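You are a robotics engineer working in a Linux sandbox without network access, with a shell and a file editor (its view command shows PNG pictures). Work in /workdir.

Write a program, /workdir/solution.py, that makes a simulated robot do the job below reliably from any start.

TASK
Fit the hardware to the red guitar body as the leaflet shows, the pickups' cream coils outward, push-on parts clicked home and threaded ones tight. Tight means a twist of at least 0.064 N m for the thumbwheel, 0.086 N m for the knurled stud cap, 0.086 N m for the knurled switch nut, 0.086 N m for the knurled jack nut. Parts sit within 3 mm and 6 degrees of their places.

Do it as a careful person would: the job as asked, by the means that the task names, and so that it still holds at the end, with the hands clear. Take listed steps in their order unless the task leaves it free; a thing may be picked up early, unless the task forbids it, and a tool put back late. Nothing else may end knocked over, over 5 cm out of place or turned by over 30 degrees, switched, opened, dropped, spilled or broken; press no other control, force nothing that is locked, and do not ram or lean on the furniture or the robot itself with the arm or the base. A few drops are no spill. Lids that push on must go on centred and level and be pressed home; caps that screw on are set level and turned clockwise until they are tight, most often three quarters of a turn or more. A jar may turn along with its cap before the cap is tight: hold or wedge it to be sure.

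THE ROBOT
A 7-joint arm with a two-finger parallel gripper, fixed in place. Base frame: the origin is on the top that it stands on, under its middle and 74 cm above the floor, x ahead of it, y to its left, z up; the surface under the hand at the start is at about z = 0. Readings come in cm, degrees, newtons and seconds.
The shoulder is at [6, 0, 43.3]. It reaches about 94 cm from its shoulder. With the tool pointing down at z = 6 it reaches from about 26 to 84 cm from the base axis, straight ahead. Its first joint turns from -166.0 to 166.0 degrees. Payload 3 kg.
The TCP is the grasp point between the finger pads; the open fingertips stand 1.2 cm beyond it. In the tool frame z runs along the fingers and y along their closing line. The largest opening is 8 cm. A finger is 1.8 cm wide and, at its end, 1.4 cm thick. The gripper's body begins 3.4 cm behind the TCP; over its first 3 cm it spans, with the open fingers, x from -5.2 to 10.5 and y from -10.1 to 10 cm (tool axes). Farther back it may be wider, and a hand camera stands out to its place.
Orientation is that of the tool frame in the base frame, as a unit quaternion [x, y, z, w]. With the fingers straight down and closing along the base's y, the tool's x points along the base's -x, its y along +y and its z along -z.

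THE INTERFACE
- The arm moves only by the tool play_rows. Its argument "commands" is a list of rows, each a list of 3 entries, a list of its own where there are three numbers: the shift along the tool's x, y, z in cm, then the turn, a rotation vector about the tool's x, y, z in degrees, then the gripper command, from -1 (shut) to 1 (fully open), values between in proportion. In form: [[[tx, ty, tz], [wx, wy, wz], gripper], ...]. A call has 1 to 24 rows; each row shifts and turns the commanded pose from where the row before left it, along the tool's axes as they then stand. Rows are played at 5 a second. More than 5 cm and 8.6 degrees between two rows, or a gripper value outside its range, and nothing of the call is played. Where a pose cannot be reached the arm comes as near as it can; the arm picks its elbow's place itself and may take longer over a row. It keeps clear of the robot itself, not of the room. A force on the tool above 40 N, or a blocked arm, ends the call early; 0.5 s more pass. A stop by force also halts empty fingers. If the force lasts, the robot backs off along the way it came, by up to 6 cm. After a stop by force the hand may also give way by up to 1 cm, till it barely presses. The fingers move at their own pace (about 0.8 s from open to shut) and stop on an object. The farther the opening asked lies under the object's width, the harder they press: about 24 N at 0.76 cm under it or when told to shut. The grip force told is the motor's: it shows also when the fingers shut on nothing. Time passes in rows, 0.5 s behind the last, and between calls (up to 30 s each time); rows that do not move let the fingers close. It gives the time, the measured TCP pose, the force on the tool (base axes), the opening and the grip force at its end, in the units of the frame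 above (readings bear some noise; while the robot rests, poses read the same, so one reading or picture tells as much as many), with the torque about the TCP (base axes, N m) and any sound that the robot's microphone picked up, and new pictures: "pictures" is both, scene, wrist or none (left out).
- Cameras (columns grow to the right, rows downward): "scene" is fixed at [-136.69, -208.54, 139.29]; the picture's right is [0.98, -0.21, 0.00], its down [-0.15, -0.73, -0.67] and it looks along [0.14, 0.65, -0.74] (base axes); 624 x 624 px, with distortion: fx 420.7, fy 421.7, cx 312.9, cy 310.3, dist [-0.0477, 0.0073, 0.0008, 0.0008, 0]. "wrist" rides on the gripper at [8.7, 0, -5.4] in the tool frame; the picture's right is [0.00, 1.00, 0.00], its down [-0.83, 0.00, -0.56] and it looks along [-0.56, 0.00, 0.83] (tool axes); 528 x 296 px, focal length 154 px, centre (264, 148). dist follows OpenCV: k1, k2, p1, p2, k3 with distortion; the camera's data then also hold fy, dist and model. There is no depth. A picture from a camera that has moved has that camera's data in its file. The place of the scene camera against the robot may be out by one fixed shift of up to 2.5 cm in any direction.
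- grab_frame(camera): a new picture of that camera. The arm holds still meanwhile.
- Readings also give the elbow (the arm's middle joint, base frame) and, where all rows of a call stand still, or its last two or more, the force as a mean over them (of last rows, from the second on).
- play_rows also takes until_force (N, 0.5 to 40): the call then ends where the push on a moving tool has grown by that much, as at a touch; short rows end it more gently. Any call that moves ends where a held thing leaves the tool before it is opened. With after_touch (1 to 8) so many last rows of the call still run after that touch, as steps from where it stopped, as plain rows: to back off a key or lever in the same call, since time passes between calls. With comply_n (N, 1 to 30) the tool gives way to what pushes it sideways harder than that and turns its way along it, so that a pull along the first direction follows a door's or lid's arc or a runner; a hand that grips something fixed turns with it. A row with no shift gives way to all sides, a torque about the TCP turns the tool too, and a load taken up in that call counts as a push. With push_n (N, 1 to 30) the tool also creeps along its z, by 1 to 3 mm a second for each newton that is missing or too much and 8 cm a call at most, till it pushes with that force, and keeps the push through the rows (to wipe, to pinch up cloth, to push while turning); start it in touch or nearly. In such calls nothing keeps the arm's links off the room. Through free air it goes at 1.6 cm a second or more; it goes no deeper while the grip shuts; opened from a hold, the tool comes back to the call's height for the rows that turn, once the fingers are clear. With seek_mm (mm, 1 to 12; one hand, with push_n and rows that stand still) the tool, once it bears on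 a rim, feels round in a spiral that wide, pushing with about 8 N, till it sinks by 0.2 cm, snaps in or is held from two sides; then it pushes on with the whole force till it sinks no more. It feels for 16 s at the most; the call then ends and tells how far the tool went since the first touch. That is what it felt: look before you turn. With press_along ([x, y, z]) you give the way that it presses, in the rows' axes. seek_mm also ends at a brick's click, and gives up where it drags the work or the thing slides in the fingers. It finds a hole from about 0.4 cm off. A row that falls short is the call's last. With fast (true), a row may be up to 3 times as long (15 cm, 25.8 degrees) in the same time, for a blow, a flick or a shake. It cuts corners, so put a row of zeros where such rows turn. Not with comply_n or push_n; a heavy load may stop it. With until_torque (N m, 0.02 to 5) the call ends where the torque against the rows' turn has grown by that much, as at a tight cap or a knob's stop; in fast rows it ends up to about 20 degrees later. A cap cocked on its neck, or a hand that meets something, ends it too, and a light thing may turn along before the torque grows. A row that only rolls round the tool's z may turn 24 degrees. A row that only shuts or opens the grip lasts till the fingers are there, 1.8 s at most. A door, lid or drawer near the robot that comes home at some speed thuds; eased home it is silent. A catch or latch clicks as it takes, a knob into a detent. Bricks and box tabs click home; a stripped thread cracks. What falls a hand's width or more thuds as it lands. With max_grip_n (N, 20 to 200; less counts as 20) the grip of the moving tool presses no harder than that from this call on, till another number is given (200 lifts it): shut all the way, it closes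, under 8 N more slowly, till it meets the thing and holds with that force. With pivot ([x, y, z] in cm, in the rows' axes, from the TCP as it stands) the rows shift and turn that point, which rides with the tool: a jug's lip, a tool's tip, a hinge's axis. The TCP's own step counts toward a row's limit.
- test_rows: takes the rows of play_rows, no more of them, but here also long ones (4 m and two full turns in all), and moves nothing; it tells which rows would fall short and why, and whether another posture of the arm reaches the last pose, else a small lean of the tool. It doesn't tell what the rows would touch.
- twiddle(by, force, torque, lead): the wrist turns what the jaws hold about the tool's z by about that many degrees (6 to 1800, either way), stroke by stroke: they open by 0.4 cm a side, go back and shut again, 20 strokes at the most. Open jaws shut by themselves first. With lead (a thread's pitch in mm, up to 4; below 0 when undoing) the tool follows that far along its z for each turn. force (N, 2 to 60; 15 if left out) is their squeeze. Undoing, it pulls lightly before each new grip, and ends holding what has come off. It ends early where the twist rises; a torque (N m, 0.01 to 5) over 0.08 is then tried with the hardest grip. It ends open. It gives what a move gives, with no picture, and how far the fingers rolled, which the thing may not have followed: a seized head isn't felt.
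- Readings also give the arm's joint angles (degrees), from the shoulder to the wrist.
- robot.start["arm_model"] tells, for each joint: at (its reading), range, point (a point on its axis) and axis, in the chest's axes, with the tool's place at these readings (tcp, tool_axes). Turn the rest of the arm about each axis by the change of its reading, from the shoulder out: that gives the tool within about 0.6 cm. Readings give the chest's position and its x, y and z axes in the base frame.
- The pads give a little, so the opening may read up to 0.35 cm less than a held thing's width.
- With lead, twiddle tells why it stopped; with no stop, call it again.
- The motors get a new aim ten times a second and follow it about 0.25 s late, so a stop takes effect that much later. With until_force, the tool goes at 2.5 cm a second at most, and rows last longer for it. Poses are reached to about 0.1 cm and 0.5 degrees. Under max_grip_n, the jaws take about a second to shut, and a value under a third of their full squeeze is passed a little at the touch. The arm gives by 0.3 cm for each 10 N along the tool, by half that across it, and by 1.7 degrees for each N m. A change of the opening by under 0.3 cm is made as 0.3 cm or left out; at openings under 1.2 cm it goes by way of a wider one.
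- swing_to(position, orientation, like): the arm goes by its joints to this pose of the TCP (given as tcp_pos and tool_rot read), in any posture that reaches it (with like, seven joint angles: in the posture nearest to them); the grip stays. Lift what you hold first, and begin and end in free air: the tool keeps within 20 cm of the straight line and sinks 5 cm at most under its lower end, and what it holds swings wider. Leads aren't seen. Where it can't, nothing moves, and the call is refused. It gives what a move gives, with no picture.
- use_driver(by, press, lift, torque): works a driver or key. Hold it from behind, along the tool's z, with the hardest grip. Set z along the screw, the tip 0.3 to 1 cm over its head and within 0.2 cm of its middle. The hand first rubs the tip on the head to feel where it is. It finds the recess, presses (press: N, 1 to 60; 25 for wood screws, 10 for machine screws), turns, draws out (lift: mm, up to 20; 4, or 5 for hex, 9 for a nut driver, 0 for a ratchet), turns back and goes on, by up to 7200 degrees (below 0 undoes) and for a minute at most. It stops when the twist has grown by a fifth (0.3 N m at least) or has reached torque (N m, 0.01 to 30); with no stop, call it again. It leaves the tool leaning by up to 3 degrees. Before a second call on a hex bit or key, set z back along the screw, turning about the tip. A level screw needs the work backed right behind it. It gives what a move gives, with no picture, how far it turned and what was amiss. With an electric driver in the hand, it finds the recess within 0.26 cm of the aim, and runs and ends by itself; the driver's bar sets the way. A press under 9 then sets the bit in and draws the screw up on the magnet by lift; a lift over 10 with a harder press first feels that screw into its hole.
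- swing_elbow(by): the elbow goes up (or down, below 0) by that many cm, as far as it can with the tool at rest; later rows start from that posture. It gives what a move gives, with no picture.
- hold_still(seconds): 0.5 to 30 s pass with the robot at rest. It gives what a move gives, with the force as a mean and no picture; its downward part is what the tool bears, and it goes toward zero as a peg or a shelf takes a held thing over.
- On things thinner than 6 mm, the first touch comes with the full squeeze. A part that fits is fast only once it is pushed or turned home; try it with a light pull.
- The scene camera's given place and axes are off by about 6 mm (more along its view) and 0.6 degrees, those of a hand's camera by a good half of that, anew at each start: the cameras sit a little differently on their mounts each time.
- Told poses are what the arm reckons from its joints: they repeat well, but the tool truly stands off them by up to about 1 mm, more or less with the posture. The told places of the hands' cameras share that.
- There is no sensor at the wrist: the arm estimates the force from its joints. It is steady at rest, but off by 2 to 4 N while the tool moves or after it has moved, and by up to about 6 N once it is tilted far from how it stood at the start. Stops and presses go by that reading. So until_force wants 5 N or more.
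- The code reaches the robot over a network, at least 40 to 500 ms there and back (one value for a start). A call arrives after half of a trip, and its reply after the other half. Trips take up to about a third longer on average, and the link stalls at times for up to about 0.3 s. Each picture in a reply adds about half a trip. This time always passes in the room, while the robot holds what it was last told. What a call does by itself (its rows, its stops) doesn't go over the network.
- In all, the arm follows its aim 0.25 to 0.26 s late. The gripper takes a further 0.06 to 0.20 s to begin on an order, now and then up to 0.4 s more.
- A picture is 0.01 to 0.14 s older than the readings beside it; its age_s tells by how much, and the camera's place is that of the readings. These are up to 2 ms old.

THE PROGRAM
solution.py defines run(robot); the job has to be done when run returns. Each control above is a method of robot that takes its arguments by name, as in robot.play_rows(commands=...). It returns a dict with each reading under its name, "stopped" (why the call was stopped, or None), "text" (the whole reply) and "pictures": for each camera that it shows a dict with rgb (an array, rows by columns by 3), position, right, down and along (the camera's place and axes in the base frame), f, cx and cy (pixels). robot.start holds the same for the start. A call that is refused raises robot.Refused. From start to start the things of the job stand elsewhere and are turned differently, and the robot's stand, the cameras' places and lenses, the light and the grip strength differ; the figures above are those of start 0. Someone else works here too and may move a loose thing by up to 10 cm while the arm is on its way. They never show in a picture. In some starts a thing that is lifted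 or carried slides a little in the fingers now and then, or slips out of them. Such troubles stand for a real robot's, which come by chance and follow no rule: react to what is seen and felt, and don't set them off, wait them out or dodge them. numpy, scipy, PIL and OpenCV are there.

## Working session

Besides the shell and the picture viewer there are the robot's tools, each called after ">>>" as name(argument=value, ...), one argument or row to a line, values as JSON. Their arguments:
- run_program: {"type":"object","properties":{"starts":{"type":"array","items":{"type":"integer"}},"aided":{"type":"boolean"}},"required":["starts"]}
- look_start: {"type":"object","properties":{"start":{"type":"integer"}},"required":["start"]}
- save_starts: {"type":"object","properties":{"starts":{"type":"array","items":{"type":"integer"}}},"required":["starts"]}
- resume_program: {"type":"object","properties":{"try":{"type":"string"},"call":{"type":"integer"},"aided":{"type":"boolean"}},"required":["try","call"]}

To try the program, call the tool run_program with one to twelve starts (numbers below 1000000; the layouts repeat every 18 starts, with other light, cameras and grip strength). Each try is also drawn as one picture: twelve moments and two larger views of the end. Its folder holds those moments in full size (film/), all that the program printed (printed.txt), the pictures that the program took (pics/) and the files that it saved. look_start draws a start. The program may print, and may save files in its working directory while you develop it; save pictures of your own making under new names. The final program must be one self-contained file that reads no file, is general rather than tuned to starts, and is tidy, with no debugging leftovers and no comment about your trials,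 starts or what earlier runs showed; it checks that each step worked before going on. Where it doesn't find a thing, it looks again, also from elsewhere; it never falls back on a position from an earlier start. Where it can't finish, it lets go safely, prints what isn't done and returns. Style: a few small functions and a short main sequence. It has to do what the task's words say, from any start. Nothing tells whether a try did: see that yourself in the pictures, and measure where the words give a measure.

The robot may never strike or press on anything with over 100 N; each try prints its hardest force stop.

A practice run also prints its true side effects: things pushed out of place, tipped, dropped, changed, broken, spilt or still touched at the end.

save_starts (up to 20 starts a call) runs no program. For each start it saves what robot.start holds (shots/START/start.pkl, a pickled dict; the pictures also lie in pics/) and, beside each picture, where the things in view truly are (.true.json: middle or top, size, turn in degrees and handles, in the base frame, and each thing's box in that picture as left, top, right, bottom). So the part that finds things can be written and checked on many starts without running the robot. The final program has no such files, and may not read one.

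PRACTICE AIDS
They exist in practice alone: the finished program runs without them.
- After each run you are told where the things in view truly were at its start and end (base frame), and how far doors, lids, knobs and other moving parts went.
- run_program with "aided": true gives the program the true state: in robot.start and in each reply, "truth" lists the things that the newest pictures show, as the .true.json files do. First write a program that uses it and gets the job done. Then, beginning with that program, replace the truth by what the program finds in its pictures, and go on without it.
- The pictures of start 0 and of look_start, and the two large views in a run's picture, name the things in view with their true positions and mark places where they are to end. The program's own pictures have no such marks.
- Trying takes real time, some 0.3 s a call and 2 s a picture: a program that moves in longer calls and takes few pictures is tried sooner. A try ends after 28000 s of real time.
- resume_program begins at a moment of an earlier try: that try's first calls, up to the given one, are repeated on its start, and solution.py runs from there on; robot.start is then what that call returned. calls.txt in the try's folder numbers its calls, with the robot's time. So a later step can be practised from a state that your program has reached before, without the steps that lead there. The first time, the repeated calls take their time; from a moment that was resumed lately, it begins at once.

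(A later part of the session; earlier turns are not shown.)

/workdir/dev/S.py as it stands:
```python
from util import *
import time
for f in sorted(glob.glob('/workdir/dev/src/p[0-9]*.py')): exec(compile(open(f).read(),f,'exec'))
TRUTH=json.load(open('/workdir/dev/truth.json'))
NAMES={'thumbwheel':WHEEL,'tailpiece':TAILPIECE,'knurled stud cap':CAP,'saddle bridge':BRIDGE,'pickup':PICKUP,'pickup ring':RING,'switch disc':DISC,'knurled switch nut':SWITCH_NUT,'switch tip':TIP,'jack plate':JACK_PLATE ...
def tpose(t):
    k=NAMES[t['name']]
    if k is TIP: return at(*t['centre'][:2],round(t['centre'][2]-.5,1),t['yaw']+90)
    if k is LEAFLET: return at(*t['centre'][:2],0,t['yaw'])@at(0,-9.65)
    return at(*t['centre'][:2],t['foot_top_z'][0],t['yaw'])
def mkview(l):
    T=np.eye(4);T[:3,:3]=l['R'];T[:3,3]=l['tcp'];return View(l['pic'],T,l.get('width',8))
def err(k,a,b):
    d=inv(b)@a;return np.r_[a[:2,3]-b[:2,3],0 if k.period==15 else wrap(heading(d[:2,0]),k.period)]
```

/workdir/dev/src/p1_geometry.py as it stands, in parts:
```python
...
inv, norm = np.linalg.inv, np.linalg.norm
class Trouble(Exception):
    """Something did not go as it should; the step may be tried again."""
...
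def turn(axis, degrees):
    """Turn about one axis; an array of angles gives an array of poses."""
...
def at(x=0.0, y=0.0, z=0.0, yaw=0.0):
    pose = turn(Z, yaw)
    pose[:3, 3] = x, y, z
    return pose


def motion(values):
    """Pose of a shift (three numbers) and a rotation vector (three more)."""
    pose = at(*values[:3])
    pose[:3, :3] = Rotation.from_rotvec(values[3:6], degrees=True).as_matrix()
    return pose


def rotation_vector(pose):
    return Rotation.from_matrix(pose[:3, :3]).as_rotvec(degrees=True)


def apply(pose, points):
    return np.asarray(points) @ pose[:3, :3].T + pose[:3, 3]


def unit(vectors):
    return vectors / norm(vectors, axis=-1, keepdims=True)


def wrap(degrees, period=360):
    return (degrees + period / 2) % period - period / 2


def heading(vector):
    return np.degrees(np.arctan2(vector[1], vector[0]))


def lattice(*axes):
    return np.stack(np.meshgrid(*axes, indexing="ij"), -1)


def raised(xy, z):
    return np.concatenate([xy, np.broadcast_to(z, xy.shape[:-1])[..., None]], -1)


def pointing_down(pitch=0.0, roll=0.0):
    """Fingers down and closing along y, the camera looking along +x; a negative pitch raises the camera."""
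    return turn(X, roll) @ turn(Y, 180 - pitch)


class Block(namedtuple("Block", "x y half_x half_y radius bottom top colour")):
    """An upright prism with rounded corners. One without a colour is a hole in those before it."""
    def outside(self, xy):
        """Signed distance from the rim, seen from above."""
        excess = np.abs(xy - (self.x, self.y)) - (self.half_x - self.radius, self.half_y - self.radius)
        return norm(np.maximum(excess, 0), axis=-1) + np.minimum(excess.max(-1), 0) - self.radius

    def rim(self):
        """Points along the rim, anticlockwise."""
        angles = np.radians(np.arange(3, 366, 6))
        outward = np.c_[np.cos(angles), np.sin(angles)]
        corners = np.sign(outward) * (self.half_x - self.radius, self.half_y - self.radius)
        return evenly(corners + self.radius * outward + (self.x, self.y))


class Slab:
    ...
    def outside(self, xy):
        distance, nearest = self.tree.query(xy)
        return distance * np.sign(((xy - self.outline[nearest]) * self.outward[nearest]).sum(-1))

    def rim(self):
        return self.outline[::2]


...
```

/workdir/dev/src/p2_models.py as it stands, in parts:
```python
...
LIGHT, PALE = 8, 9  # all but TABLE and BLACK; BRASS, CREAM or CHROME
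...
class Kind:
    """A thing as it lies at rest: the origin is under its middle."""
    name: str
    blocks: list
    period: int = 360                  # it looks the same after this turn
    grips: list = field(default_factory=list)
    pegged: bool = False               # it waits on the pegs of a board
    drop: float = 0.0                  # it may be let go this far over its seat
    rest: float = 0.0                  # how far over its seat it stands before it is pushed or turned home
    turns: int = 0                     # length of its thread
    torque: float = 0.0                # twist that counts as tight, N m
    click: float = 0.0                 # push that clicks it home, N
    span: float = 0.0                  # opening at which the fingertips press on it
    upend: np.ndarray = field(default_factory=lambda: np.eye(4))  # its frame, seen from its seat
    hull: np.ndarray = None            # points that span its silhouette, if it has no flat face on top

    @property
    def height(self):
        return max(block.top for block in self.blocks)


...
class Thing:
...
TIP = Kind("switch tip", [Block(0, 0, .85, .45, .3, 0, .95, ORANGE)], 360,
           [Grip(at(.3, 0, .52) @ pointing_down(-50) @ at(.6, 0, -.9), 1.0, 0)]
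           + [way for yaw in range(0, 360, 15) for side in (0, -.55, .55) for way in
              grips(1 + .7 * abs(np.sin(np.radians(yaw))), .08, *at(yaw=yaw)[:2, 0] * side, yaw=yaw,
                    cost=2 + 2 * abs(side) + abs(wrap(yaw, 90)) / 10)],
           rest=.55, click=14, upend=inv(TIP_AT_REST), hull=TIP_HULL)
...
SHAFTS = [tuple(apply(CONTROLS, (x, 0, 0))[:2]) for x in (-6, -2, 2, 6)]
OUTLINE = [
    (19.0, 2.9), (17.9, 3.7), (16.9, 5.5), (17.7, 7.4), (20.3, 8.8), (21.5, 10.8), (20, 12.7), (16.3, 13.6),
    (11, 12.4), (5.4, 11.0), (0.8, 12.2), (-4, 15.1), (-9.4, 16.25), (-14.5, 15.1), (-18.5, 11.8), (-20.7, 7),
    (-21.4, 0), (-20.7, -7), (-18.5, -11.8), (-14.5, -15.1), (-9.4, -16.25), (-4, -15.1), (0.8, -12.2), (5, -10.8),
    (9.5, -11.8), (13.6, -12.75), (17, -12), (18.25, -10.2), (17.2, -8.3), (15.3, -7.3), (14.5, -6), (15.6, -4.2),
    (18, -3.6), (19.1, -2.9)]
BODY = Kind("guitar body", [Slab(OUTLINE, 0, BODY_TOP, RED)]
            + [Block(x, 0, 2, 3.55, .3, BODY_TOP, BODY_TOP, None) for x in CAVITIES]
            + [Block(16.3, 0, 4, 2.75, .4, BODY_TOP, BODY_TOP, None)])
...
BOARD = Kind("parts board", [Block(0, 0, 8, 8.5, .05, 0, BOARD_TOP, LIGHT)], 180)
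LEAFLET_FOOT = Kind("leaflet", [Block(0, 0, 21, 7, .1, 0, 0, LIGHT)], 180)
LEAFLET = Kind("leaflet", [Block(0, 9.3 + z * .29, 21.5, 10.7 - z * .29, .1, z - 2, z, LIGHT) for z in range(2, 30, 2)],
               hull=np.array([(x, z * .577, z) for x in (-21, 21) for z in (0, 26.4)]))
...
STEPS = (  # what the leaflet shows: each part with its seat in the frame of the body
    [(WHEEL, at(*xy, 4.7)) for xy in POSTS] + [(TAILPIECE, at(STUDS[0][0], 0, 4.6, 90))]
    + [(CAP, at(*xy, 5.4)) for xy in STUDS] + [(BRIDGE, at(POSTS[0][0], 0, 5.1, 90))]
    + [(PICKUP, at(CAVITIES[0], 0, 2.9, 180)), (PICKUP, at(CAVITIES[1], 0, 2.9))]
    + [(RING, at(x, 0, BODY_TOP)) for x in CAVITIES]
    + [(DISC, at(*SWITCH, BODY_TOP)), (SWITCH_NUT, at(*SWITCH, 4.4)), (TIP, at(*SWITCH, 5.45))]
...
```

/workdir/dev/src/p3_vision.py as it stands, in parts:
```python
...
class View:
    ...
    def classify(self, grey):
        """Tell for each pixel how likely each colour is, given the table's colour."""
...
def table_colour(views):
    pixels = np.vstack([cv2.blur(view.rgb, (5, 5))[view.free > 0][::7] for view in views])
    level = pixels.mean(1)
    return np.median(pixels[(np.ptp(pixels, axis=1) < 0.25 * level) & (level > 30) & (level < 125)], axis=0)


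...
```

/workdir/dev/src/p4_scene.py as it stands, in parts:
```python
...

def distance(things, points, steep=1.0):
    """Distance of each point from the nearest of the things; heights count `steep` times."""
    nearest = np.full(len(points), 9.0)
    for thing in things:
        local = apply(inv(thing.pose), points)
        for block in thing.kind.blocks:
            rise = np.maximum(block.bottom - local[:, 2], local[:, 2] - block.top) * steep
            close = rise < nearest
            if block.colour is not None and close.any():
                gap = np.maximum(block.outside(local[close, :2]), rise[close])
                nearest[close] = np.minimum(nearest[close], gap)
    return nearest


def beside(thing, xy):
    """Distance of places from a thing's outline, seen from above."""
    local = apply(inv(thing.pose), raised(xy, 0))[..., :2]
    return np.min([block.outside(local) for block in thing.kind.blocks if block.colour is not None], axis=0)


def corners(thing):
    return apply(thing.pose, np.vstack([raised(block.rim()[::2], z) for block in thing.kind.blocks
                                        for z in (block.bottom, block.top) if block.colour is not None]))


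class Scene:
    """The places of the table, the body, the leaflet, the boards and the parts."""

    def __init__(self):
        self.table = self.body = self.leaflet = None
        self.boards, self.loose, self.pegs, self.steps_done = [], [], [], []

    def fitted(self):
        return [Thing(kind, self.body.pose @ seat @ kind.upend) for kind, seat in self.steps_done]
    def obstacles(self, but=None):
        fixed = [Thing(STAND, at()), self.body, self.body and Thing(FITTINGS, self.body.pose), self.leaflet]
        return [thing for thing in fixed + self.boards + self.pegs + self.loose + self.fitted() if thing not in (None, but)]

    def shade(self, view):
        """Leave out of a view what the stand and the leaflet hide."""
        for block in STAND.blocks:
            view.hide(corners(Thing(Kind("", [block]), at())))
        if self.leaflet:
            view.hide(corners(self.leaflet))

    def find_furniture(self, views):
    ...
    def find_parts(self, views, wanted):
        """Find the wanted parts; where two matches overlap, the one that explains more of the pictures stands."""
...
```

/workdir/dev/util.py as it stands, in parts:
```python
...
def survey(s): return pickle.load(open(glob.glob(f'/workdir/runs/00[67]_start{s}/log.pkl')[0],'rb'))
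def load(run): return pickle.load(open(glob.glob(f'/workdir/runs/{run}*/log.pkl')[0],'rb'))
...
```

View /workdir/runs/023_start14/film.png

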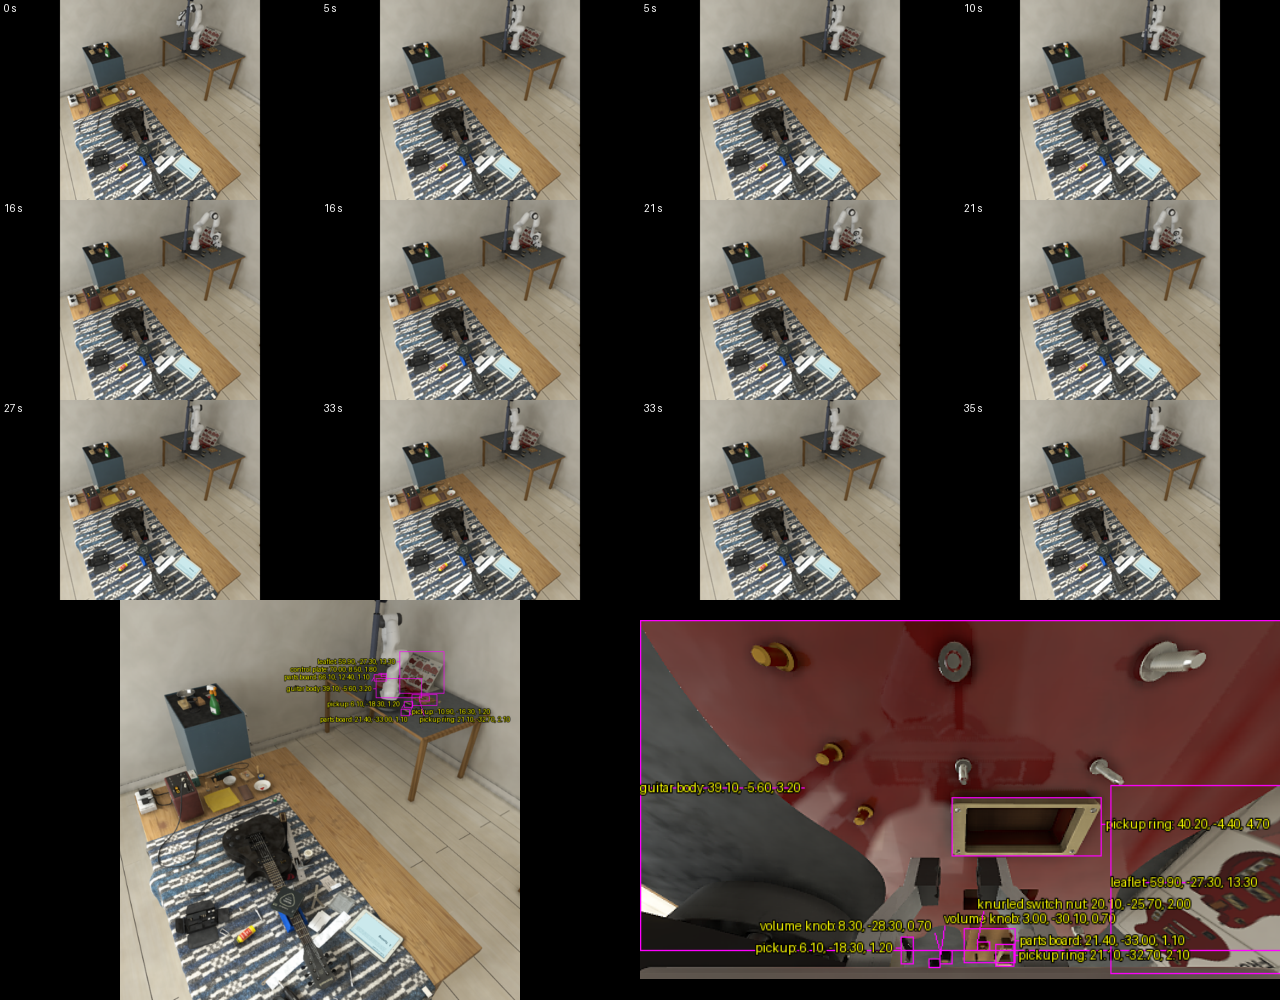

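```bash
cd /workdir; cat dev/lay.py dev/leaf2.py; ls pics; python - <<'E'
import pickle,json
s=pickle.load(open('shots/20/start.pkl','rb'))
print(s.keys()); print(s['text'][:1500]); print(json.dumps(s['arm_model'],default=str)[:1500])
T=json.load(open('dev/truth.json'))
for t in T['14']: print(t)
E
```

```text
from fit import *
T=json.load(open('truth.json'))
for s in range(18,38):
    t=json.load(open(f'../shots/{s}/pics/000_scene.true.json'));t=t if isinstance(t,list) else t.get('things',t)
    b=[x for x in t if x['name']=='guitar body'];b0=[x for x in T[str(s%18)] if x['name']=='guitar body'][0]
    k=[x['centre'][:2] for x in t if x['name'] in('switch tip','tailpiece')];k0=[x['centre'][:2] for x in T[str(s%18)] if x['name'] in('switch tip','tailpiece')]
    print(s,b and (b[0]['centre'][:2],b[0]['yaw']),b0['centre'][:2],b0['yaw'],k,k0)
ims=[]
for s in range(18):
    im=np.full((400,262,3),255,'u1');k=2.6
    px=lambda P:((np.array(P)[...,:2]*[1,-1]+[20,77])*k*8).astype('i4')
    cv2.polylines(im,[px([[-19.5,-13.1],[14.65,-13.1],[14.65,21.7],[-19.5,21.7]])],True,(0,0,0),1,cv2.LINE_AA,3)
    for t in T[str(s)]:
        c=np.array(t['centre']);h=np.array(t['size'])/2
        P=np.array([[1,1,0],[1,-1,0],[-1,-1,0],[-1,1,0]])*h@rz(t['yaw']).T+c
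        col={'guitar body':(220,0,0),'leaflet':(150,150,150),'parts board':(160,110,40),'switch tip':(255,100,0),'pickup':(0,0,200),'knurled stud cap':(200,0,200)}.get(t['name'],(0,130,0))
        cv2.polylines(im,[px(P)],True,col,2 if t['name']=='switch tip' else 1,cv2.LINE_AA,3)
    cv2.putText(im,str(s),(4,18),0,.6,(0,0,0));im[:,-1]=0;im[-1]=0;ims.append(im)
save('a',grid(ims,6))
import pickle,numpy as np,cv2
L=pickle.load(open('runs/005_start3/log.pkl','rb'))
ex=np.array([0.0376,-1,0]);ex/=np.linalg.norm(ex)
n=np.array([-1,-0.0376,0.5756]);n/=np.linalg.norm(n)
ey=np.cross(ex,n)
if ey[2]>0: ey=-ey
def onleaf(y, z): return np.array([-0.0376 * y + 0.5756 * z + 49.06, y, z])
out=[]
k=0
for z in [21, 13.5, 6]:
  row=[]
  for y in [5.5, -4.5, -14.5, -24.5]:
    p=L[k]['pic'];k+=1
    u,v=np.meshgrid(np.arange(-5.5,5.5,.0125),np.arange(-5,5,.0125))
    P=onleaf(y,z)+u[...,None]*ex+v[...,None]*ey-p['position']
    zz=P@p['along']
    im=cv2.remap(p['rgb'],(p['cx']+p['f']*(P@p['right'])/zz).astype('f4'),(p['cy']+p['f']*(P@p['down'])/zz).astype('f4'),cv2.INTER_CUBIC)
    im=np.clip(im*1.5,0,255).astype('u1')
    out.append(im)
for j in range(3):
    m=np.vstack([np.hstack(out[j*4:j*4+2]),np.hstack(out[j*4+2:j*4+4])])
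    cv2.imwrite(f'pics/leaf{j}.png',m[:,:,::-1])
a.png
b.png
leaf0.png
leaf1.png
leaf2.png
m.png
dict_keys(['stopped', 'text', 'clock', 'tcp_pos', 'tool_rot', 'force', 'moment', 'width', 'grasp_force', 'joint angles', 'elbow', 'chest position', 'chest axes', 'pictures', 'arm_model'])
clock: 0.0
tcp_pos: [47.3, 17.12, 31.14]
tool_rot: [0.001, 1.0, 0.0, -0.001]
force: [0.0, 0.0, 0.0]
moment: [0.0, 0.0, 0.0]
width: 7.99
grasp_force: 0.0
joint angles: [19.3, -6.4, 3.2, 145.8, 0.5, 40.7, 22.2]
elbow: [10.2, 2.0, 75.61]
chest position: [-0.01, 0.01, 43.3]
chest axes: [[1.0, 0.0, 0.0], [0.0, 1.0, 0.0], [0.0, 0.0, 1.0]]
{"at": [19.33, -6.44, 3.19, 145.76, 0.52, 40.75, 22.21], "range": [[-164.0, 164.0], [-99.0, 99.0], [-164.0, 164.0], [6.0, 174.0], [-164.0, 164.0], [-33.0, 179.0], [-209.0, 119.0]], "point": [[6.0, 0.0, 0.0], [6.0, 0.0, 0.0], [2.66, -1.17, 31.4], [10.23, 1.97, 32.33], [39.18, 13.8, 8.58], [39.18, 13.8, 8.58], [47.32, 17.1, -2.14]], "axis": [[0.0, 0.0, 1.0], [-0.331, 0.9436, 0.0], [-0.1058, -0.0371, 0.9937], [-0.3826, 0.9239, -0.0062], [0.6039, 0.245, -0.7585], [-0.3763, 0.9265, -0.0003], [-0.0012, -0.0008, -1.0]], "slides": [false, false, false, false, false, false, false], "tcp": [47.31, 17.1, -12.14], "tool_axes": [[-1.0, 0.0018, 0.0012], [0.0018, 1.0, -0.0008], [-0.0012, -0.0008, -1.0]]}
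{'name': 'guitar body', 'centre': [39.1, -5.6, 3.2], 'size': [43.0, 32.5, 6.3], 'yaw': -133.0, 'tilt': 0, 'foot_top_z': [0.0, 6.3]}
{'name': 'pickup', 'centre': [6.1, -18.3, 1.2], 'size': [3.8, 6.9, 2.3], 'yaw': 144.0, 'tilt': 0, 'foot_top_z': [0.0, 2.3]}
{'name': 'pickup', 'centre': [-10.9, -16.3, 1.2], 'size': [3.8, 6.9, 2.3], 'yaw': -44.0, 'tilt': 0, 'foot_top_z': [0.0, 2.3]}
{'name': 'tailpiece', 'centre': [59.6, 27.0, 0.7], 'size': [10.0, 1.7, 1.4], 'yaw': 169.0, 'tilt': 0, 'foot_top_z': [0.0, 1.4]}
{'name': 'saddle bridge', 'centre': [40.3, 27.9, 0.7], 'size': [8.6, 1.2, 1.3], 'yaw': -15.0, 'tilt': 0, 'foot_top_z': [0.0, 1.3]}
{'name': 'control plate', 'centre': [70.0, 8.5, 1.8], 'size': [15.8, 3.4, 0.2], 'yaw': -135.0, 'tilt': 0, 'foot_top_z': [1.7, 1.9]}
{'name': 'switch disc', 'centre': [68.2, 15.2, 1.8], 'size': [3.4, 3.4, 0.2], 'yaw': -135.0, 'tilt': 0, 'foot_top_z': [1.7, 1.9]}
{'name': 'jack plate', 'centre': [62.6, 9.5, 1.8], 'size': [3.6, 3.6, 0.2], 'yaw': -135.0, 'tilt': 0, 'foot_top_z': [1.7, 1.9]}
{'name': 'pickup ring', 'centre': [21.1, -32.7, 2.1], 'size': [4.6, 8.9, 0.7], 'yaw': -47.0, 'tilt': 0, 'foot_top_z': [1.7, 2.4]}
{'name': 'pickup ring', 'centre': [25.1, -37.0, 2.1], 'size': [4.6, 8.9, 0.7], 'yaw': -47.0, 'tilt': 0, 'foot_top_z': [1.7, 2.4]}
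{'name': 'knurled stud cap', 'centre': [49.5, 28.7, 0.6], 'size': [1.6, 1.6, 1.2], 'yaw': -33.0, 'tilt': 0, 'foot_top_z': [0.0, 1.3]}
{'name': 'knurled stud cap', 'centre': [43.7, 37.3, 0.6], 'size': [1.6, 1.6, 1.2], 'yaw': 21.0, 'tilt': 0, 'foot_top_z': [0.0, 1.3]}
{'name': 'knurled jack nut', 'centre': [58.3, 13.1, 2.0], 'size': [1.7, 1.7, 0.6], 'yaw': -135.0, 'tilt': 0, 'foot_top_z': [1.7, 2.3]}
{'name': 'parts board', 'centre': [66.1, 12.4, 1.1], 'size': [16.0, 17.0, 2.1], 'yaw': -135.0, 'tilt': 0, 'foot_top_z': [0.0, 2.1]}
{'name': 'volume knob', 'centre': [8.3, -28.3, 0.7], 'size': [2.4, 2.4, 1.4], 'yaw': 167.0, 'tilt': 0, 'foot_top_z': [0.0, 1.5]}
{'name': 'tone knob', 'centre': [4.7, -46.4, 0.7], 'size': [2.4, 2.4, 1.4], 'yaw': 35.0, 'tilt': 0, 'foot_top_z': [0.0, 1.5]}
{'name': 'volume knob', 'centre': [3.0, -30.1, 0.7], 'size': [2.4, 2.4, 1.4], 'yaw': -11.0, 'tilt': 0, 'foot_top_z': [0.0, 1.5]}
{'name': 'tone knob', 'centre': [19.1, -47.4, 0.7], 'size': [2.4, 2.4, 1.4], 'yaw': -95.0, 'tilt': 0, 'foot_top_z': [0.0, 1.5]}
{'name': 'knurled switch nut', 'centre': [20.1, -25.7, 2.0], 'size': [2.0, 2.0, 0.6], 'yaw': -137.0, 'tilt': 0, 'foot_top_z': [1.7, 2.3]}
{'name': 'switch tip', 'centre': [17.0, -41.7, 0.5], 'size': [1.0, 1.0, 1.7], 'yaw': -118.0, 'tilt': 85, 'foot_top_z': [-0.3, 1.2]}
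{'name': 'parts board', 'centre': [21.4, -33.0, 1.1], 'size': [16.0, 17.0, 2.1], 'yaw': -137.0, 'tilt': 0, 'foot_top_z': [0.0, 2.1]}
{'name': 'thumbwheel', 'centre': [61.9, 16.6, 1.9], 'size': [1.8, 1.8, 0.4], 'yaw': -135.0, 'tilt': 0, 'foot_top_z': [1.7, 2.1]}
{'name': 'thumbwheel', 'centre': [65.4, 20.1, 1.9], 'size': [1.8, 1.8, 0.4], 'yaw': -135.0, 'tilt': 0, 'foot_top_z': [1.7, 2.1]}
{'name': 'leaflet', 'centre': [59.9, -27.3, 13.3], 'size': [42.0, 19.3, 26.5], 'yaw': -134.0, 'tilt': 0, 'foot_top_z': [0.0, 26.5]}
```

```bash
cd /workdir/dev; timeout 100 python lay.py > /dev/null; python - <<'E'
import cv2
im=cv2.imread('/workdir/pics/a.png');print(im.shape)
E
```

```text
(1200, 1572, 3)
```

View /workdir/pics/a.png

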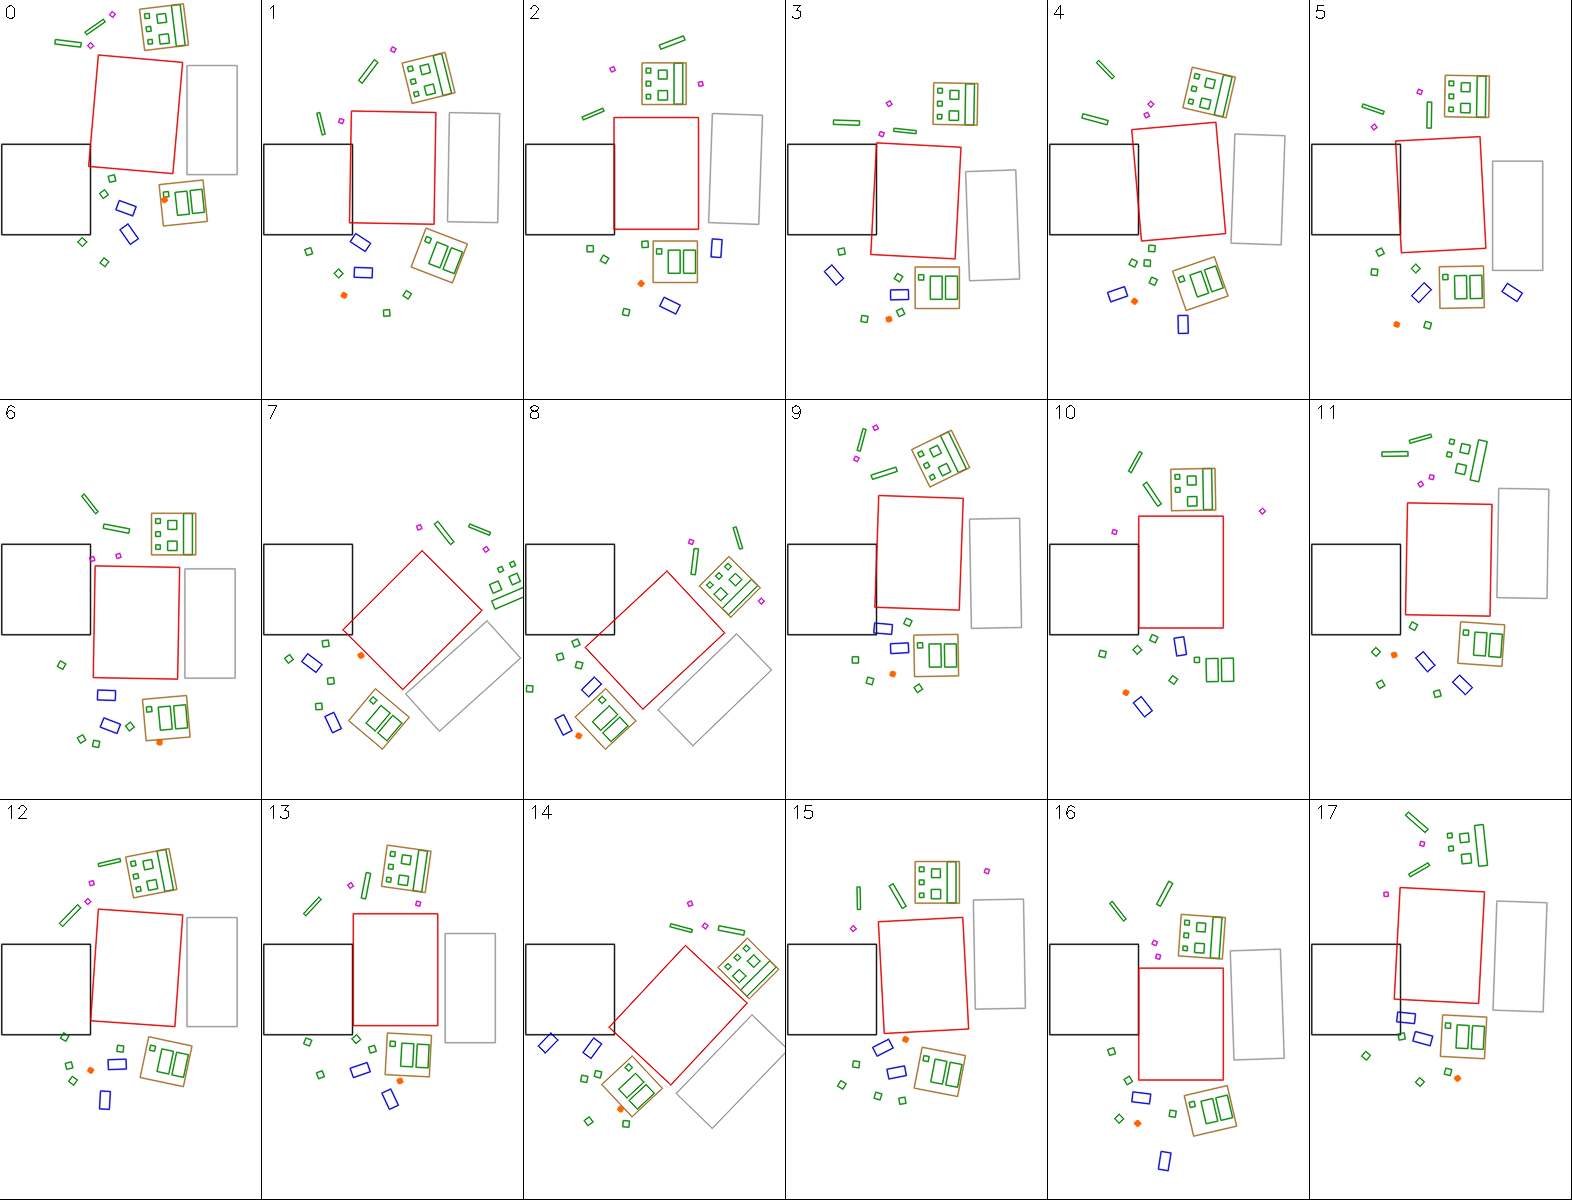

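```bash
cd /workdir/dev; python - <<'E'
import re
p='src/p2_models.py';s=open(p).read()
a=s.index('OUTLINE = [');b=s.index('BODY = Kind(')
s=s[:a]+'''OUTLINE = [
    (19.0, 2.9), (17.9, 3.7), (16.9, 5.5), (17.73, 7.35), (20.48, 8.96), (21.52, 10.95), (20.16, 12.55), (16.25, 13.64),
    (11.04, 12.58), (6.38, 11.06), (1.75, 11.78), (-3.2, 14.66), (-9.1, 16.24), (-14.51, 15.21), (-18.44, 11.92),
    (-20.73, 6.88), (-21.41, .07), (-20.44, -6.79), (-18.15, -11.87), (-14.37, -15.13), (-9.42, -16.26), (-3.53, -14.91),
    (.65, -12.15), (4.86, -10.69), (9.48, -11.71), (13.57, -12.65), (17.19, -11.63), (18.18, -10.36), (17.62, -8.67),
    (15.69, -7.67), (14.41, -6.09), (15.28, -4.18), (17.7, -3.68), (19.1, -2.9)]
'''+s[b:]
s=s.replace("Block(0, 9.3 + z * .29, 21.5, 10.7 - z * .29, .1, z - 2, z, LIGHT) for z in range(2, 30, 2)","Block(0, 8.8 + z * .29, 22.5, 11.2 - z * .29, .1, z - 2, z, LIGHT) for z in range(2, 30, 2)")
s=s.replace('''    @property
    def height(self):
        return max(block.top for block in self.blocks)
''','''    def __post_init__(self):
        self.solids = [block for block in self.blocks if block.colour is not None]
        self.points = np.vstack([raised(block.rim()[::2], z) for block in self.solids for z in (block.bottom, block.top)])
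        self.radius, self.height = norm(self.points[:, :2], axis=1).max(), self.points[:, 2].max()
''')
open(p,'w').write(s)

p='src/p1_geometry.py';s=open(p).read()
s=s.replace('''def pointing_down(''','''def between(start, goal, step):
    """Poses on the straight way from one pose to another, at most `step` and 8 degrees apart."""
    shift, twist = goal[:3, 3] - start[:3, 3], rotation_vector(inv(start) @ goal)
    shares = np.linspace(0, 1, 2 + int(max(norm(shift) / step, norm(twist) / 8)))
    return np.array([at(*shift * share) @ start @ motion([0, 0, 0, *twist * share]) for share in shares])


def pointing_down(''')
open(p,'w').write(s)

p='src/p4_scene.py';s=open(p).read()
a=s.index('def distance(');b=s.index('class Scene')
s=s[:a]+'''def distance(things, points, steep=1.0):
    """Distance of each point from the nearest of the things, up to 4 cm; heights count `steep` times."""
    nearest, low, high = np.full(len(points), 4.0), points.min(0) - 4, points.max(0) + 4
    for thing in things:
        origin, reach = thing.pose[:3, 3], (thing.kind.radius, thing.kind.radius, thing.kind.height + 2)
        if (origin + reach < low).any() or (origin - reach > high).any():
            continue
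        local = apply(inv(thing.pose), points)
        for block in thing.kind.solids:
            rise = np.maximum(block.bottom - local[:, 2], local[:, 2] - block.top) * steep
            close = rise < nearest
            if close.any():
                nearest[close] = np.minimum(nearest[close], np.maximum(block.outside(local[close, :2]), rise[close]))
    return nearest


def beside(thing, xy):
    """Distance of places from a thing's outline, seen from above."""
    local = apply(inv(thing.pose), raised(xy, 0))[..., :2]
    return np.min([block.outside(local) for block in thing.kind.solids], axis=0)


def corners(thing):
    return apply(thing.pose, thing.kind.points)


'''+s[b:]
open(p,'w').write(s)
E
cat > src/p5_arm.py <<'E'


# ---------------------------------------------------------------- the arm

SHOULDER = np.array([6, 0, 43.3])
UPPER_ARM, FOREARM, WRIST = at(8.25, 0, 31.6), at(-8.25, 0, 38.4), at(-8.8, 0, 20.7)
JOINT_RANGES = np.array([(-164, 164), (-99, 99), (-164, 164), (6, 174), (-164, 164), (-33, 179), (-209, 119)])


def links(joints):
    """Poses of the elbow, the wrist and the tool at these joint angles."""
    q = np.transpose(joints)
    elbow = at(*SHOULDER) @ turn(Z, q[0]) @ turn(Y, q[1]) @ turn(Z, q[2]) @ UPPER_ARM
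    wrist = elbow @ turn(Y, q[3]) @ FOREARM @ turn(Z, q[4]) @ turn(Y, q[5])
    return elbow, wrist, wrist @ WRIST @ turn(Z, q[6])


def from_axis(points):
    """Distance from the axis of the robot's column."""
    return norm(points[..., :2] - SHOULDER[:2], axis=-1)


@np.errstate(invalid="ignore")
def postures(tool):
    """Joint angles that put the tool at this pose, and how much each posture strains the arm."""
    q7, wrist_side, shoulder_side = lattice(np.arange(-204., 116, 2), (1, -1), (1, -1)).reshape(-1, 3).T
    wrist = tool @ turn(Z, -q7) @ inv(WRIST)
    shoulder = inv(wrist)[:, :3] @ (*SHOULDER, 1)
    upper, fore = UPPER_ARM[:3, 3], FOREARM[:3, 3]
    bend = np.arccos(((shoulder ** 2).sum(1) - upper @ upper - fore @ fore) / (2 * norm(upper) * norm(fore)))
    q4 = np.degrees(bend) + heading(upper[[2, 0]]) - heading(fore[[2, 0]])
    back = -turn(Y, -q4)[:, :3, :3] @ upper - fore
    q5 = wrap(90 + wrist_side * (np.degrees(np.arcsin(-shoulder[:, 1] / back[:, 0])) - 90))
    q6 = wrap(heading((back[:, 2], back[:, 0] * np.cos(np.radians(q5)))) - heading(shoulder.T[[2, 0]]) - 73) + 73
    axes = (wrist @ turn(Y, -q6) @ turn(Z, -q5) @ turn(Y, -q4)).T * shoulder_side
    q2 = shoulder_side * np.degrees(np.arccos(axes[2, 2] * shoulder_side))
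    joints = np.c_[heading(axes[2]), q2, heading((-axes[0, 2], axes[1, 2])), q4, q5, q6, q7]
    play = np.minimum(joints - JOINT_RANGES[:, 0], JOINT_RANGES[:, 1] - joints)
    room = from_axis(wrist[:, :3, 3])
    good = (play.min(1) > 2) & (room > 12.5)
    joints, play, room = joints[good], play[good], room[good]
    return joints, ((15 / (play + 1)).sum(1) + np.abs(joints) @ (0, 0, .008, 0, .003, 0, 0) + .3 * np.maximum(18 - room, 0)
                    + .05 * np.maximum(55 - links(joints)[0][:, 2, 3], 0))


def nearest_posture(tool, like):
    joints, strain = postures(tool)
    return joints[np.argmin(norm(joints - like, axis=1) / 10 + strain)] if len(joints) else None


class Arm:
    """The robot's controls, in terms of poses. `load` is the part in the fingers, with its pose in the tool frame."""

    def __init__(self, robot):
        self.robot, self.load, self.aim = robot, None, 8.0
        self.call("hold_still", seconds=.5)

    def call(self, control, **arguments):
        try:
            reply = getattr(self.robot, control)(**arguments)
        except self.robot.Refused as refusal:
            raise Trouble(f"the robot refused a move ({refusal})")
        self.pose = motion([*reply["tcp_pos"], *Rotation.from_quat(reply["tool_rot"]).as_rotvec(degrees=True)])
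        self.joints, self.opening = np.array(reply["joint angles"]), reply["width"]
        self.stopped, self.text = reply["stopped"], reply["text"]
        if self.load and (self.opening < .4 or "left the tool" in self.text):
            name, self.load = self.load.kind.name, None
            raise Trouble(f"the {name} slipped out of the fingers")

    def rows(self, poses):
        return [[step[:3, 3].tolist(), rotation_vector(step).tolist(), self.aim / 4 - 1]
                for step in inv(poses[:-1]) @ poses[1:]]

    def feel(self, goal, force=6, step=.15):
        """Move straight to a pose, but stop at a touch; tell whether there was one."""
        step = max(step, norm(goal[:3, 3] - self.pose[:3, 3]) / 23)
        self.call("play_rows", commands=self.rows(between(self.pose, goal, step)), until_force=force)
        return bool(self.stopped)

    def move(self, goal, step=4.0):
        """Move straight to a pose through free air."""
        rows = self.rows(between(self.pose, goal, step))
        for first in range(0, len(rows), 24):
            self.call("play_rows", commands=rows[first:first + 24])
            if self.stopped:
                raise Trouble(f"the arm was stopped ({self.stopped})")
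        if norm(goal[:3, 3] - self.pose[:3, 3]) > 1:
            raise Trouble("the arm fell short of its aim")

    def rise(self, height):
        self.move(at(z=height) @ self.pose, 1.5)

    def swing(self, joints):
        """Go to a posture by the joints, in legs short enough to keep to the planned sweep."""
        for leg in np.linspace(self.joints, joints, 2 + int(np.abs(joints - self.joints)[:6].max() / 70))[1:]:
            tool = links(leg)[2]
            self.call("swing_to", position=tool[:3, 3].tolist(), like=leg.tolist(),
                      orientation=Rotation.from_matrix(tool[:3, :3]).as_quat().tolist())
            if self.stopped:
                raise Trouble(f"the arm was stopped ({self.stopped})")

    def stand(self, **options):
        self.call("play_rows", commands=self.rows(np.array([self.pose] * 4)), **options)

    def open(self, width):
        self.load = None
        if width != self.aim:
            self.aim = min(width, 8.0)
            self.stand()

    def press(self, force, **options):
        """Push straight down; tell whether a click was heard."""
        self.stand(push_n=force, press_along=(-self.pose[2, :3]).tolist(), **options)
        return "snap" in self.text or "click" in self.text
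E
cat > src/p6_planner.py <<'E'


# ---------------------------------------------------------------- planning

Way = namedtuple("Way", "cost contact hover joints opening")  # the hand comes from `hover` straight to `contact`
FINGER = ((1.2, .9, 1.35), (.6, .9, 1.35), (0, .95, 1.35), (-.5, 1, 1.75), (-1.5, 1.1, 2.35), (-2.4, 1.1, 2.75))
PALM = np.vstack([points.reshape(-1, 3) for points in (
    lattice((-1.8, 0, 1.8), np.linspace(-10.1, 10.1, 21), (-3.4,)),
    lattice((-2.1, 2.1), np.linspace(-10.1, 10.1, 11), (-4.5, -6.5, -9)),
    lattice((-5.3, -3.7), (-2, 0, 2), (-4.4, -7, -10)),
    lattice((4, 6, 8, 9.7), (-2, 0, 2), (-4.7,)),
    lattice((10.9,), (-2, 0, 2), (-6.5, -8.2, -10)),
    turn(Z, np.arange(0, 360, 30))[:, None, :3, :3] @ np.array([(4.5, 0, z) for z in (-11, -15, -20, -25)])[..., None])])
HOVER = 7.3  # a part whose foot is this high clears everything on the body


def fingers(opening):
    """Points on the fingers, in the tool frame."""
    return np.array([(half * x, side * (opening / 2 + thick * y), z) for z, half, thick in FINGER for side in (-1, 1)
                     for x in (-1, -.5, 0, .5, 1) for y in (0, .33, .67, 1)])


def gap(scene, poses, points, but=None, steep=1.0):
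    """The least distance from anything in the room that these points of the tool have at these poses."""
    cloud = np.vstack([apply(pose, points) for pose in poses])
    far = cloud[from_axis(cloud) > 55, :2]
    walls = -beside(scene.table, far).max() if scene.table and len(far) else 4
    return min(distance(scene.obstacles(but), cloud, steep).min(), cloud[:, 2].min() * steep, walls)


def way_to(scene, contact, width, but=None, rise=3.0, sweep=0, slanted=False):
    """The best way for the hand to come to a pose with its fingers around `width`, and to roll back by `sweep` there."""
    joints, strain = postures(contact)
    strain[joints[:, 6] - sweep < JOINT_RANGES[6, 0] + 5] = np.inf
    if strain.min(initial=np.inf) == np.inf or contact[2, 2] > -.6:
        return None
    for lift in [(0, 0, rise)] + slanted * [contact[:3, 2] * rise / contact[2, 2]]:
        hover = at(*lift) @ contact
        poses = [*between(contact, hover, 1), *contact @ turn(Z, -np.arange(0, sweep + 1, 10))]
        room = gap(scene, poses, PALM, but, 3)
        if room < .15 or nearest_posture(hover, joints[strain.argmin()]) is None:
            continue
        for play in (.85,) if sweep else (1.2, .7, .4) if width else (0,):
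            slack = gap(scene, poses, fingers(width + play), but, 6)
            if slack > (.1 if play < 1 else .4) and width + play <= 8:
                cost = strain.min() + .3 / min(slack, .6) + 1 / min(room, 2) + (1.5 if play == .4 else 0)
                return Way(cost, contact, hover, joints[strain.argmin()], width + play)
    return None


def best(ways):
    return min(filter(None, ways), key=lambda way: way.cost, default=None)


def spins(period):
    return turn(Z, np.arange(0, 360, period))


def way_to_take(scene, thing, grip):
    slanted = not thing.kind.pegged and grip.pose[2, 2] > -.99
    return best(way_to(scene, thing.pose @ spin @ grip.pose, grip.width, thing, slanted=slanted)
                for spin in spins(thing.kind.period))


def way_to_place(scene, kind, seat, grip):
    """The way to bring a part to its seat, or as near over it as the hand can come."""
    for drop in np.arange(0, kind.drop + .01, .15):
        foot = at(z=kind.rest + drop) @ scene.body.pose @ seat
        way = best(way_to(scene, foot @ spin @ kind.upend @ grip.pose, grip.width, rise=HOVER - foot[2, 3])
                   for spin in spins(15 if kind is TIP else kind.period))
        if way:
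            return way._replace(cost=way.cost + 4 * drop)
    return None


def way_to_put_down(scene, thing, grip, next_grip):
    """The way to a free place on the table near a thing, where `next_grip` can take it up again."""
    xy = lattice(np.arange(-20., 80, 3), np.arange(-70., 70, 3)).reshape(-1, 2)
    room = np.min([beside(other, xy) for other in scene.obstacles(thing)] + [-beside(scene.table, xy) - 5], axis=0)
    merit = np.minimum(room - thing.kind.radius, 6) * 8 - norm(xy - thing.pose[:2, 3], axis=1) - np.abs(from_axis(xy) - 42)
    for place in xy[np.argsort(-merit)[:12]]:
        ways = []
        for pose in at(*place, max(0, 1.25 - grip.pose[2, 3]) * thing.kind.pegged) @ spins(30):
            down, up = (way_to(scene, pose @ each.pose, each.width, thing) for each in (grip, next_grip))
            if down and up:
                ways.append(down._replace(cost=down.cost + up.cost))
        if ways:
            return best(ways)
    return None


Plan = namedtuple("Plan", "cost thing grip take place final")  # a plan that isn't final only moves the part to a better place


def plan_step(scene, kind, seat):
    """Choose a part and a grip on it that serves both where it lies and at its seat."""
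    things = [thing for thing in scene.loose if thing.kind is kind]
    plans, takes, places = [], [], []
    for grip in sorted(kind.grips, key=lambda grip: grip.cost):
        if any(plan.cost < grip.cost + 12 for plan in plans):
            break
        place = way_to_place(scene, kind, seat, grip)
        places += [(grip.cost + place.cost, grip)] if place else []
        for thing in things if place or not plans else ():
            take = way_to_take(scene, thing, grip)
            if take:
                takes.append((grip.cost + take.cost, thing, grip, take))
                plans += [Plan(takes[-1][0] + place.cost, thing, grip, take, place, True)] if place else []
    if plans:
        return min(plans, key=lambda plan: plan.cost)
    if takes and places:
        cost, thing, grip, take = min(takes, key=lambda entry: entry[0])
        place = way_to_put_down(scene, thing, grip, min(places, key=lambda entry: entry[0])[1])
        if place:
            return Plan(cost, thing, grip, take, place, False)
    raise Trouble(f"the {kind.name} " + ("is not in sight" if not things else "is out of reach" if places else "has no way to its seat"))


def exits(scene, pose, height, points):
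    """Short ways from a pose up to this height and away from what stands near, as lists of poses."""
    outward = unit(np.r_[pose[:2, 3] - SHOULDER[:2], 0])
    up = at(z=max(height - apply(pose, points)[:, 2].min(), 0))
    allowed = min(gap(scene, [pose], points, steep=3) - .1, .5)
    for pull in np.unique(np.clip(34 - from_axis(pose[:3, 3]), -np.array([0, 5, 10, 25]), (0, 5, 10, 25))):
        out = at(*outward * pull)
        for corner in (up @ pose, out @ pose):
            way = [pose, corner, up @ out @ pose]
            if gap(scene, way[-1:], points) > 1.2 and gap(scene, [*between(*way[:2], 1), *between(*way[1:], 1)], points, steep=3) > allowed:
                yield abs(pull), way
                break


def route(scene, start, joints, goal, goal_joints, points):
    """Poses to pass before a swing, the posture that the swing ends in, and poses to pass after it."""
    for height in (0, 8.5, 11, 15, 22, 30):
        pairs = product(exits(scene, start, height, points), exits(scene, goal, height, points))
        for (_, leave), (_, arrive) in sorted(pairs, key=lambda pair: pair[0][0] + pair[1][0]):
            first, last = nearest_posture(leave[-1], joints), nearest_posture(arrive[-1], goal_joints)
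            if first is not None and last is not None:
                _, wrists, tools = links(np.linspace(first, last, 3 + int(np.abs(last - first).max() / 4)))
                if gap(scene, tools, points) > 1.2 and from_axis(wrists[:, :3, 3]).min() > 12.3:
                    return leave[1:], last, arrive[1::-1]
    raise Trouble("the arm has no clear way")
E
cat > t3.py <<'E'
# scenes from old surveys -> scenes.pkl (poses only)
from S import *
out={}
for s in range(18):
    V=[mkview(l) for l in survey(s)[1:]];g=table_colour(V);sc=Scene();t0=time.time()
    for v in V: v.classify(g);sc.shade(v)
    tr={k:[tpose(t) for t in TRUTH[str(s)] if NAMES[t['name']] is k] for k in NAMES.values()}
    sc.find_furniture(V)
    m=sc.find_parts(V,[k for k,_ in STEPS])
    print(s,'table',sc.table.pose[:2,3],np.array(sc.table.kind.blocks[0][2:4]),round(heading(sc.table.pose[:2,0])),'leaf',[(inv(t)@sc.leaflet.pose)[:2,3].round(1).tolist()+[round(err(LEAFLET,sc.leaflet.pose,t)[2])] for t in tr[LEAFLET]],'boards',[min([err(BOARD,b.pose,t) for t in tr[BOARD]],key=norm).round(1).tolist() for b in sc.boards])
    print('   ',round(time.time()-t0,1),[k.name for k in m],[(t.kind.name,t.pose[:2,3].round()) for t in sc.loose if tr[t.kind] and min(norm(t.pose[:2,3]-T[:2,3]) for T in tr[t.kind])>.8],flush=True)
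    loose=[]
    for k in dict.fromkeys(k for k,_ in STEPS):
        n=sum(kk is k for kk,_ in STEPS)
        loose+=[(k.name,p) for p in (tr[k] if len(tr[k])==n else [t.pose for t in sc.loose if t.kind is k])]
    out[s]=dict(table=(tuple(sc.table.kind.blocks[0]),sc.table.pose),body=sc.body.pose,leaflet=sc.leaflet.pose,boards=[b.pose for b in sc.boards],loose=loose)
pickle.dump(out,open('scenes.pkl','wb'))
E
cat >> S.py <<'E'
BYNAME={k.name:k for k in NAMES.values()}
def scene(s):
    d=pickle.load(open('/workdir/dev/scenes.pkl','rb'))[s];sc=Scene()
    sc.table=Thing(Kind('table',[Block(*d['table'][0])]),d['table'][1]);sc.body=Thing(BODY,d['body']);sc.leaflet=Thing(LEAFLET,d['leaflet'])
    sc.boards=[Thing(BOARD,p) for p in d['boards']];sc.loose=[Thing(BYNAME[n],p) for n,p in d['loose']];return sc
E
timeout 100 python - <<'E'
import sys;sys.path.insert(0,'/workdir/dev')
from S import *
q=np.array([45.51,14.97,-32.78,163.19,62.97,9.04,84.]);T=links(q)[2];print(T)
t0=time.time();J,c=postures(T);print(time.time()-t0,len(J),nearest_posture(T,q),J[c.argmin()],c.min(),np.abs(links(J)[2]-T).max())
for r in (20,25,35,50,70,78,80): 
    J,c=postures(at(6+r,0,3)@pointing_down()); print(r,len(J) and (J[c.argmin()],c.min()))
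E
timeout 500 python t3.py
```

```text
[[ 0.68  0.73  0.   37.3 ]
 [ 0.73 -0.68  0.   -1.7 ]
 [ 0.   -0.   -1.   14.  ]
 [ 0.    0.    0.    1.  ]]
0.001516580581665039 167 [ 45.51  14.97 -32.78 163.19  62.97   9.04  84.  ] [ 60.76  19.26 -46.07 161.8   71.94  14.47  78.  ] 3.0040460171080015 4.707345624410664e-14
20 (array([  48.45,   41.96,  -21.57,  156.46,  138.01,   21.56, -108.  ]), np.float64(2.860304320060224))
25 (array([  37.46,   40.42,  -16.71,  149.87,  129.73,   14.03, -106.  ]), np.float64(2.4720775088103046))
35 (array([ 15.89,  40.2 ,  -1.27, 139.9 ,  96.93,   0.82, -82.  ]), np.float64(1.9396344033345985))
50 (array([  0.  ,  43.41,   0.  , 128.63,   0.  ,   7.96,   0.  ]), np.float64(1.3436970680340823))
70 (array([ 0.  , 63.63,  0.  , 80.41,  0.  , 35.95,  0.  ]), np.float64(1.4764602097975688))
78 (array([ 0.  , 89.98,  0.  , 28.97,  0.  , 61.06,  0.  ]), np.float64(3.6747819701222917))
80 0
0 table [30.75 26.  ] [74.5  43.75] 90 leaf [[-0.2, 0.1, 0]] boards [[-0.1, 0.0, 0.2], [-0.1, -0.0, -0.1]]
    12.6 [] [('thumbwheel', array([44.,  2.])), ('switch nut', array([36., 70.]))]
1 table [30.75 11.5 ] [80.   43.75] 90 leaf [[-0.0, 0.2, 0]] boards [[-0.1, 0.0, -0.0], [-0.1, -0.1, -0.4]]
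    13.7 [] []
2 table [30.75 11.25] [79.25 43.75] 90 leaf [[-0.1, 0.3, 0]] boards [[-0.0, 0.0, -0.1], [0.1, -0.0, 0.3]]
    13.3 [] []
3 table [30.61  1.38] [43.96 79.92] 0 leaf [[0.1, -0.0, 0]] boards [[-0.1, -0.1, -0.2], [0.1, -0.2, -0.6]]
    12.6 [] []
4 table [30.08  6.85] [43.96 79.89] 0 leaf [[-0.1, 0.0, -1]] boards [[-0.0, -0.0, 0.4], [-0.0, -0.1, -0.4]]
    13.8 [] []
5 table [30.78  1.44] [44.14 80.  ] 1 leaf [[0.1, -0.1, 1]] boards [[-0.2, 0.0, 0.1], [-0.1, -0.1, 0.4]]
    14.3 [] []
6 table [30.75 -8.75] [80.25 44.25] 90 leaf [[-0.1, 0.1, 0]] boards [[-0.1, -0.0, 0.1], [-0.1, 0.1, 0.3]]
    12.9 ['jack nut'] [('stud cap', array([40., 21.]))]
7 table [37.25 -6.5 ] [80.02 43.96] 45 leaf [[-0.0, -0.0, 0]] boards [[-0.1, 0.1, -0.3], [49.0, 52.0, -26.9]]
    18.8 [] []
8 table [ 29.5 -13.5] [80.2  44.13] 45 leaf [[-0.1, 0.1, 0]] boards [[0.1, 0.1, 0.4], [-0.1, 0.1, 0.1]]
    17.7 [] []
9 table [30.5  16.25] [79.25 43.5 ] 90 leaf [[0.0, 0.2, -1]] boards [[-0.0, -0.1, -0.5], [-0.0, -0.1, 0.5]]
    12.6 [] []
10 table [30.75 11.  ] [79.5  43.75] 90 leaf [] boards [[7.7, -69.4, 0.1], [0.0, -0.0, 0.3]]
    13.1 [] []
11 table [30.5 16. ] [79.5 43.5] 90 leaf [[-0.1, 0.0, -1]] boards [[-0.1, -0.0, -0.5], [-6.5, 71.5, -8.0]]
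    13.8 [] []
12 table [30.5 11. ] [44. 80.] 0 leaf [[-0.1, 0.1, 0]] boards [[0.0, -0.0, 0.0], [-0.1, -0.0, 0.5]]
    13.0 [] []
13 table [30.25 11.  ] [43.25 78.5 ] 0 leaf [[2.8, 0.3, 0]] boards [[-0.0, -0.1, -0.5], [0.2, -0.1, -0.1]]
    12.3 [] []
14 table [36.64 -6.95] [79.47 43.71] 45 leaf [[0.1, 0.1, 0]] boards [[-0.1, 0.0, -0.2], [0.0, -0.2, -0.1]]
    17.2 [] []
15 table [30.5 11. ] [79.  43.5] 90 leaf [[-0.1, 0.2, -1]] boards [[-0.1, -0.0, -0.4], [0.0, -0.0, 0.0]]
    12.8 [] []
16 table [30.63 -8.19] [80.79 44.12] 90 leaf [[-1.9, 0.2, 0]] boards [[-0.1, -0.1, -0.0], [-0.0, -0.0, -0.2]]
    12.4 [] []
17 table [30.75 20.75] [79.75 44.25] 90 leaf [[-0.0, 0.2, -1]] boards [[-0.1, -0.1, 0.3], [1.2, 72.9, 8.6]]
    12.5 [] [('pickup', array([17., -9.]))]
```

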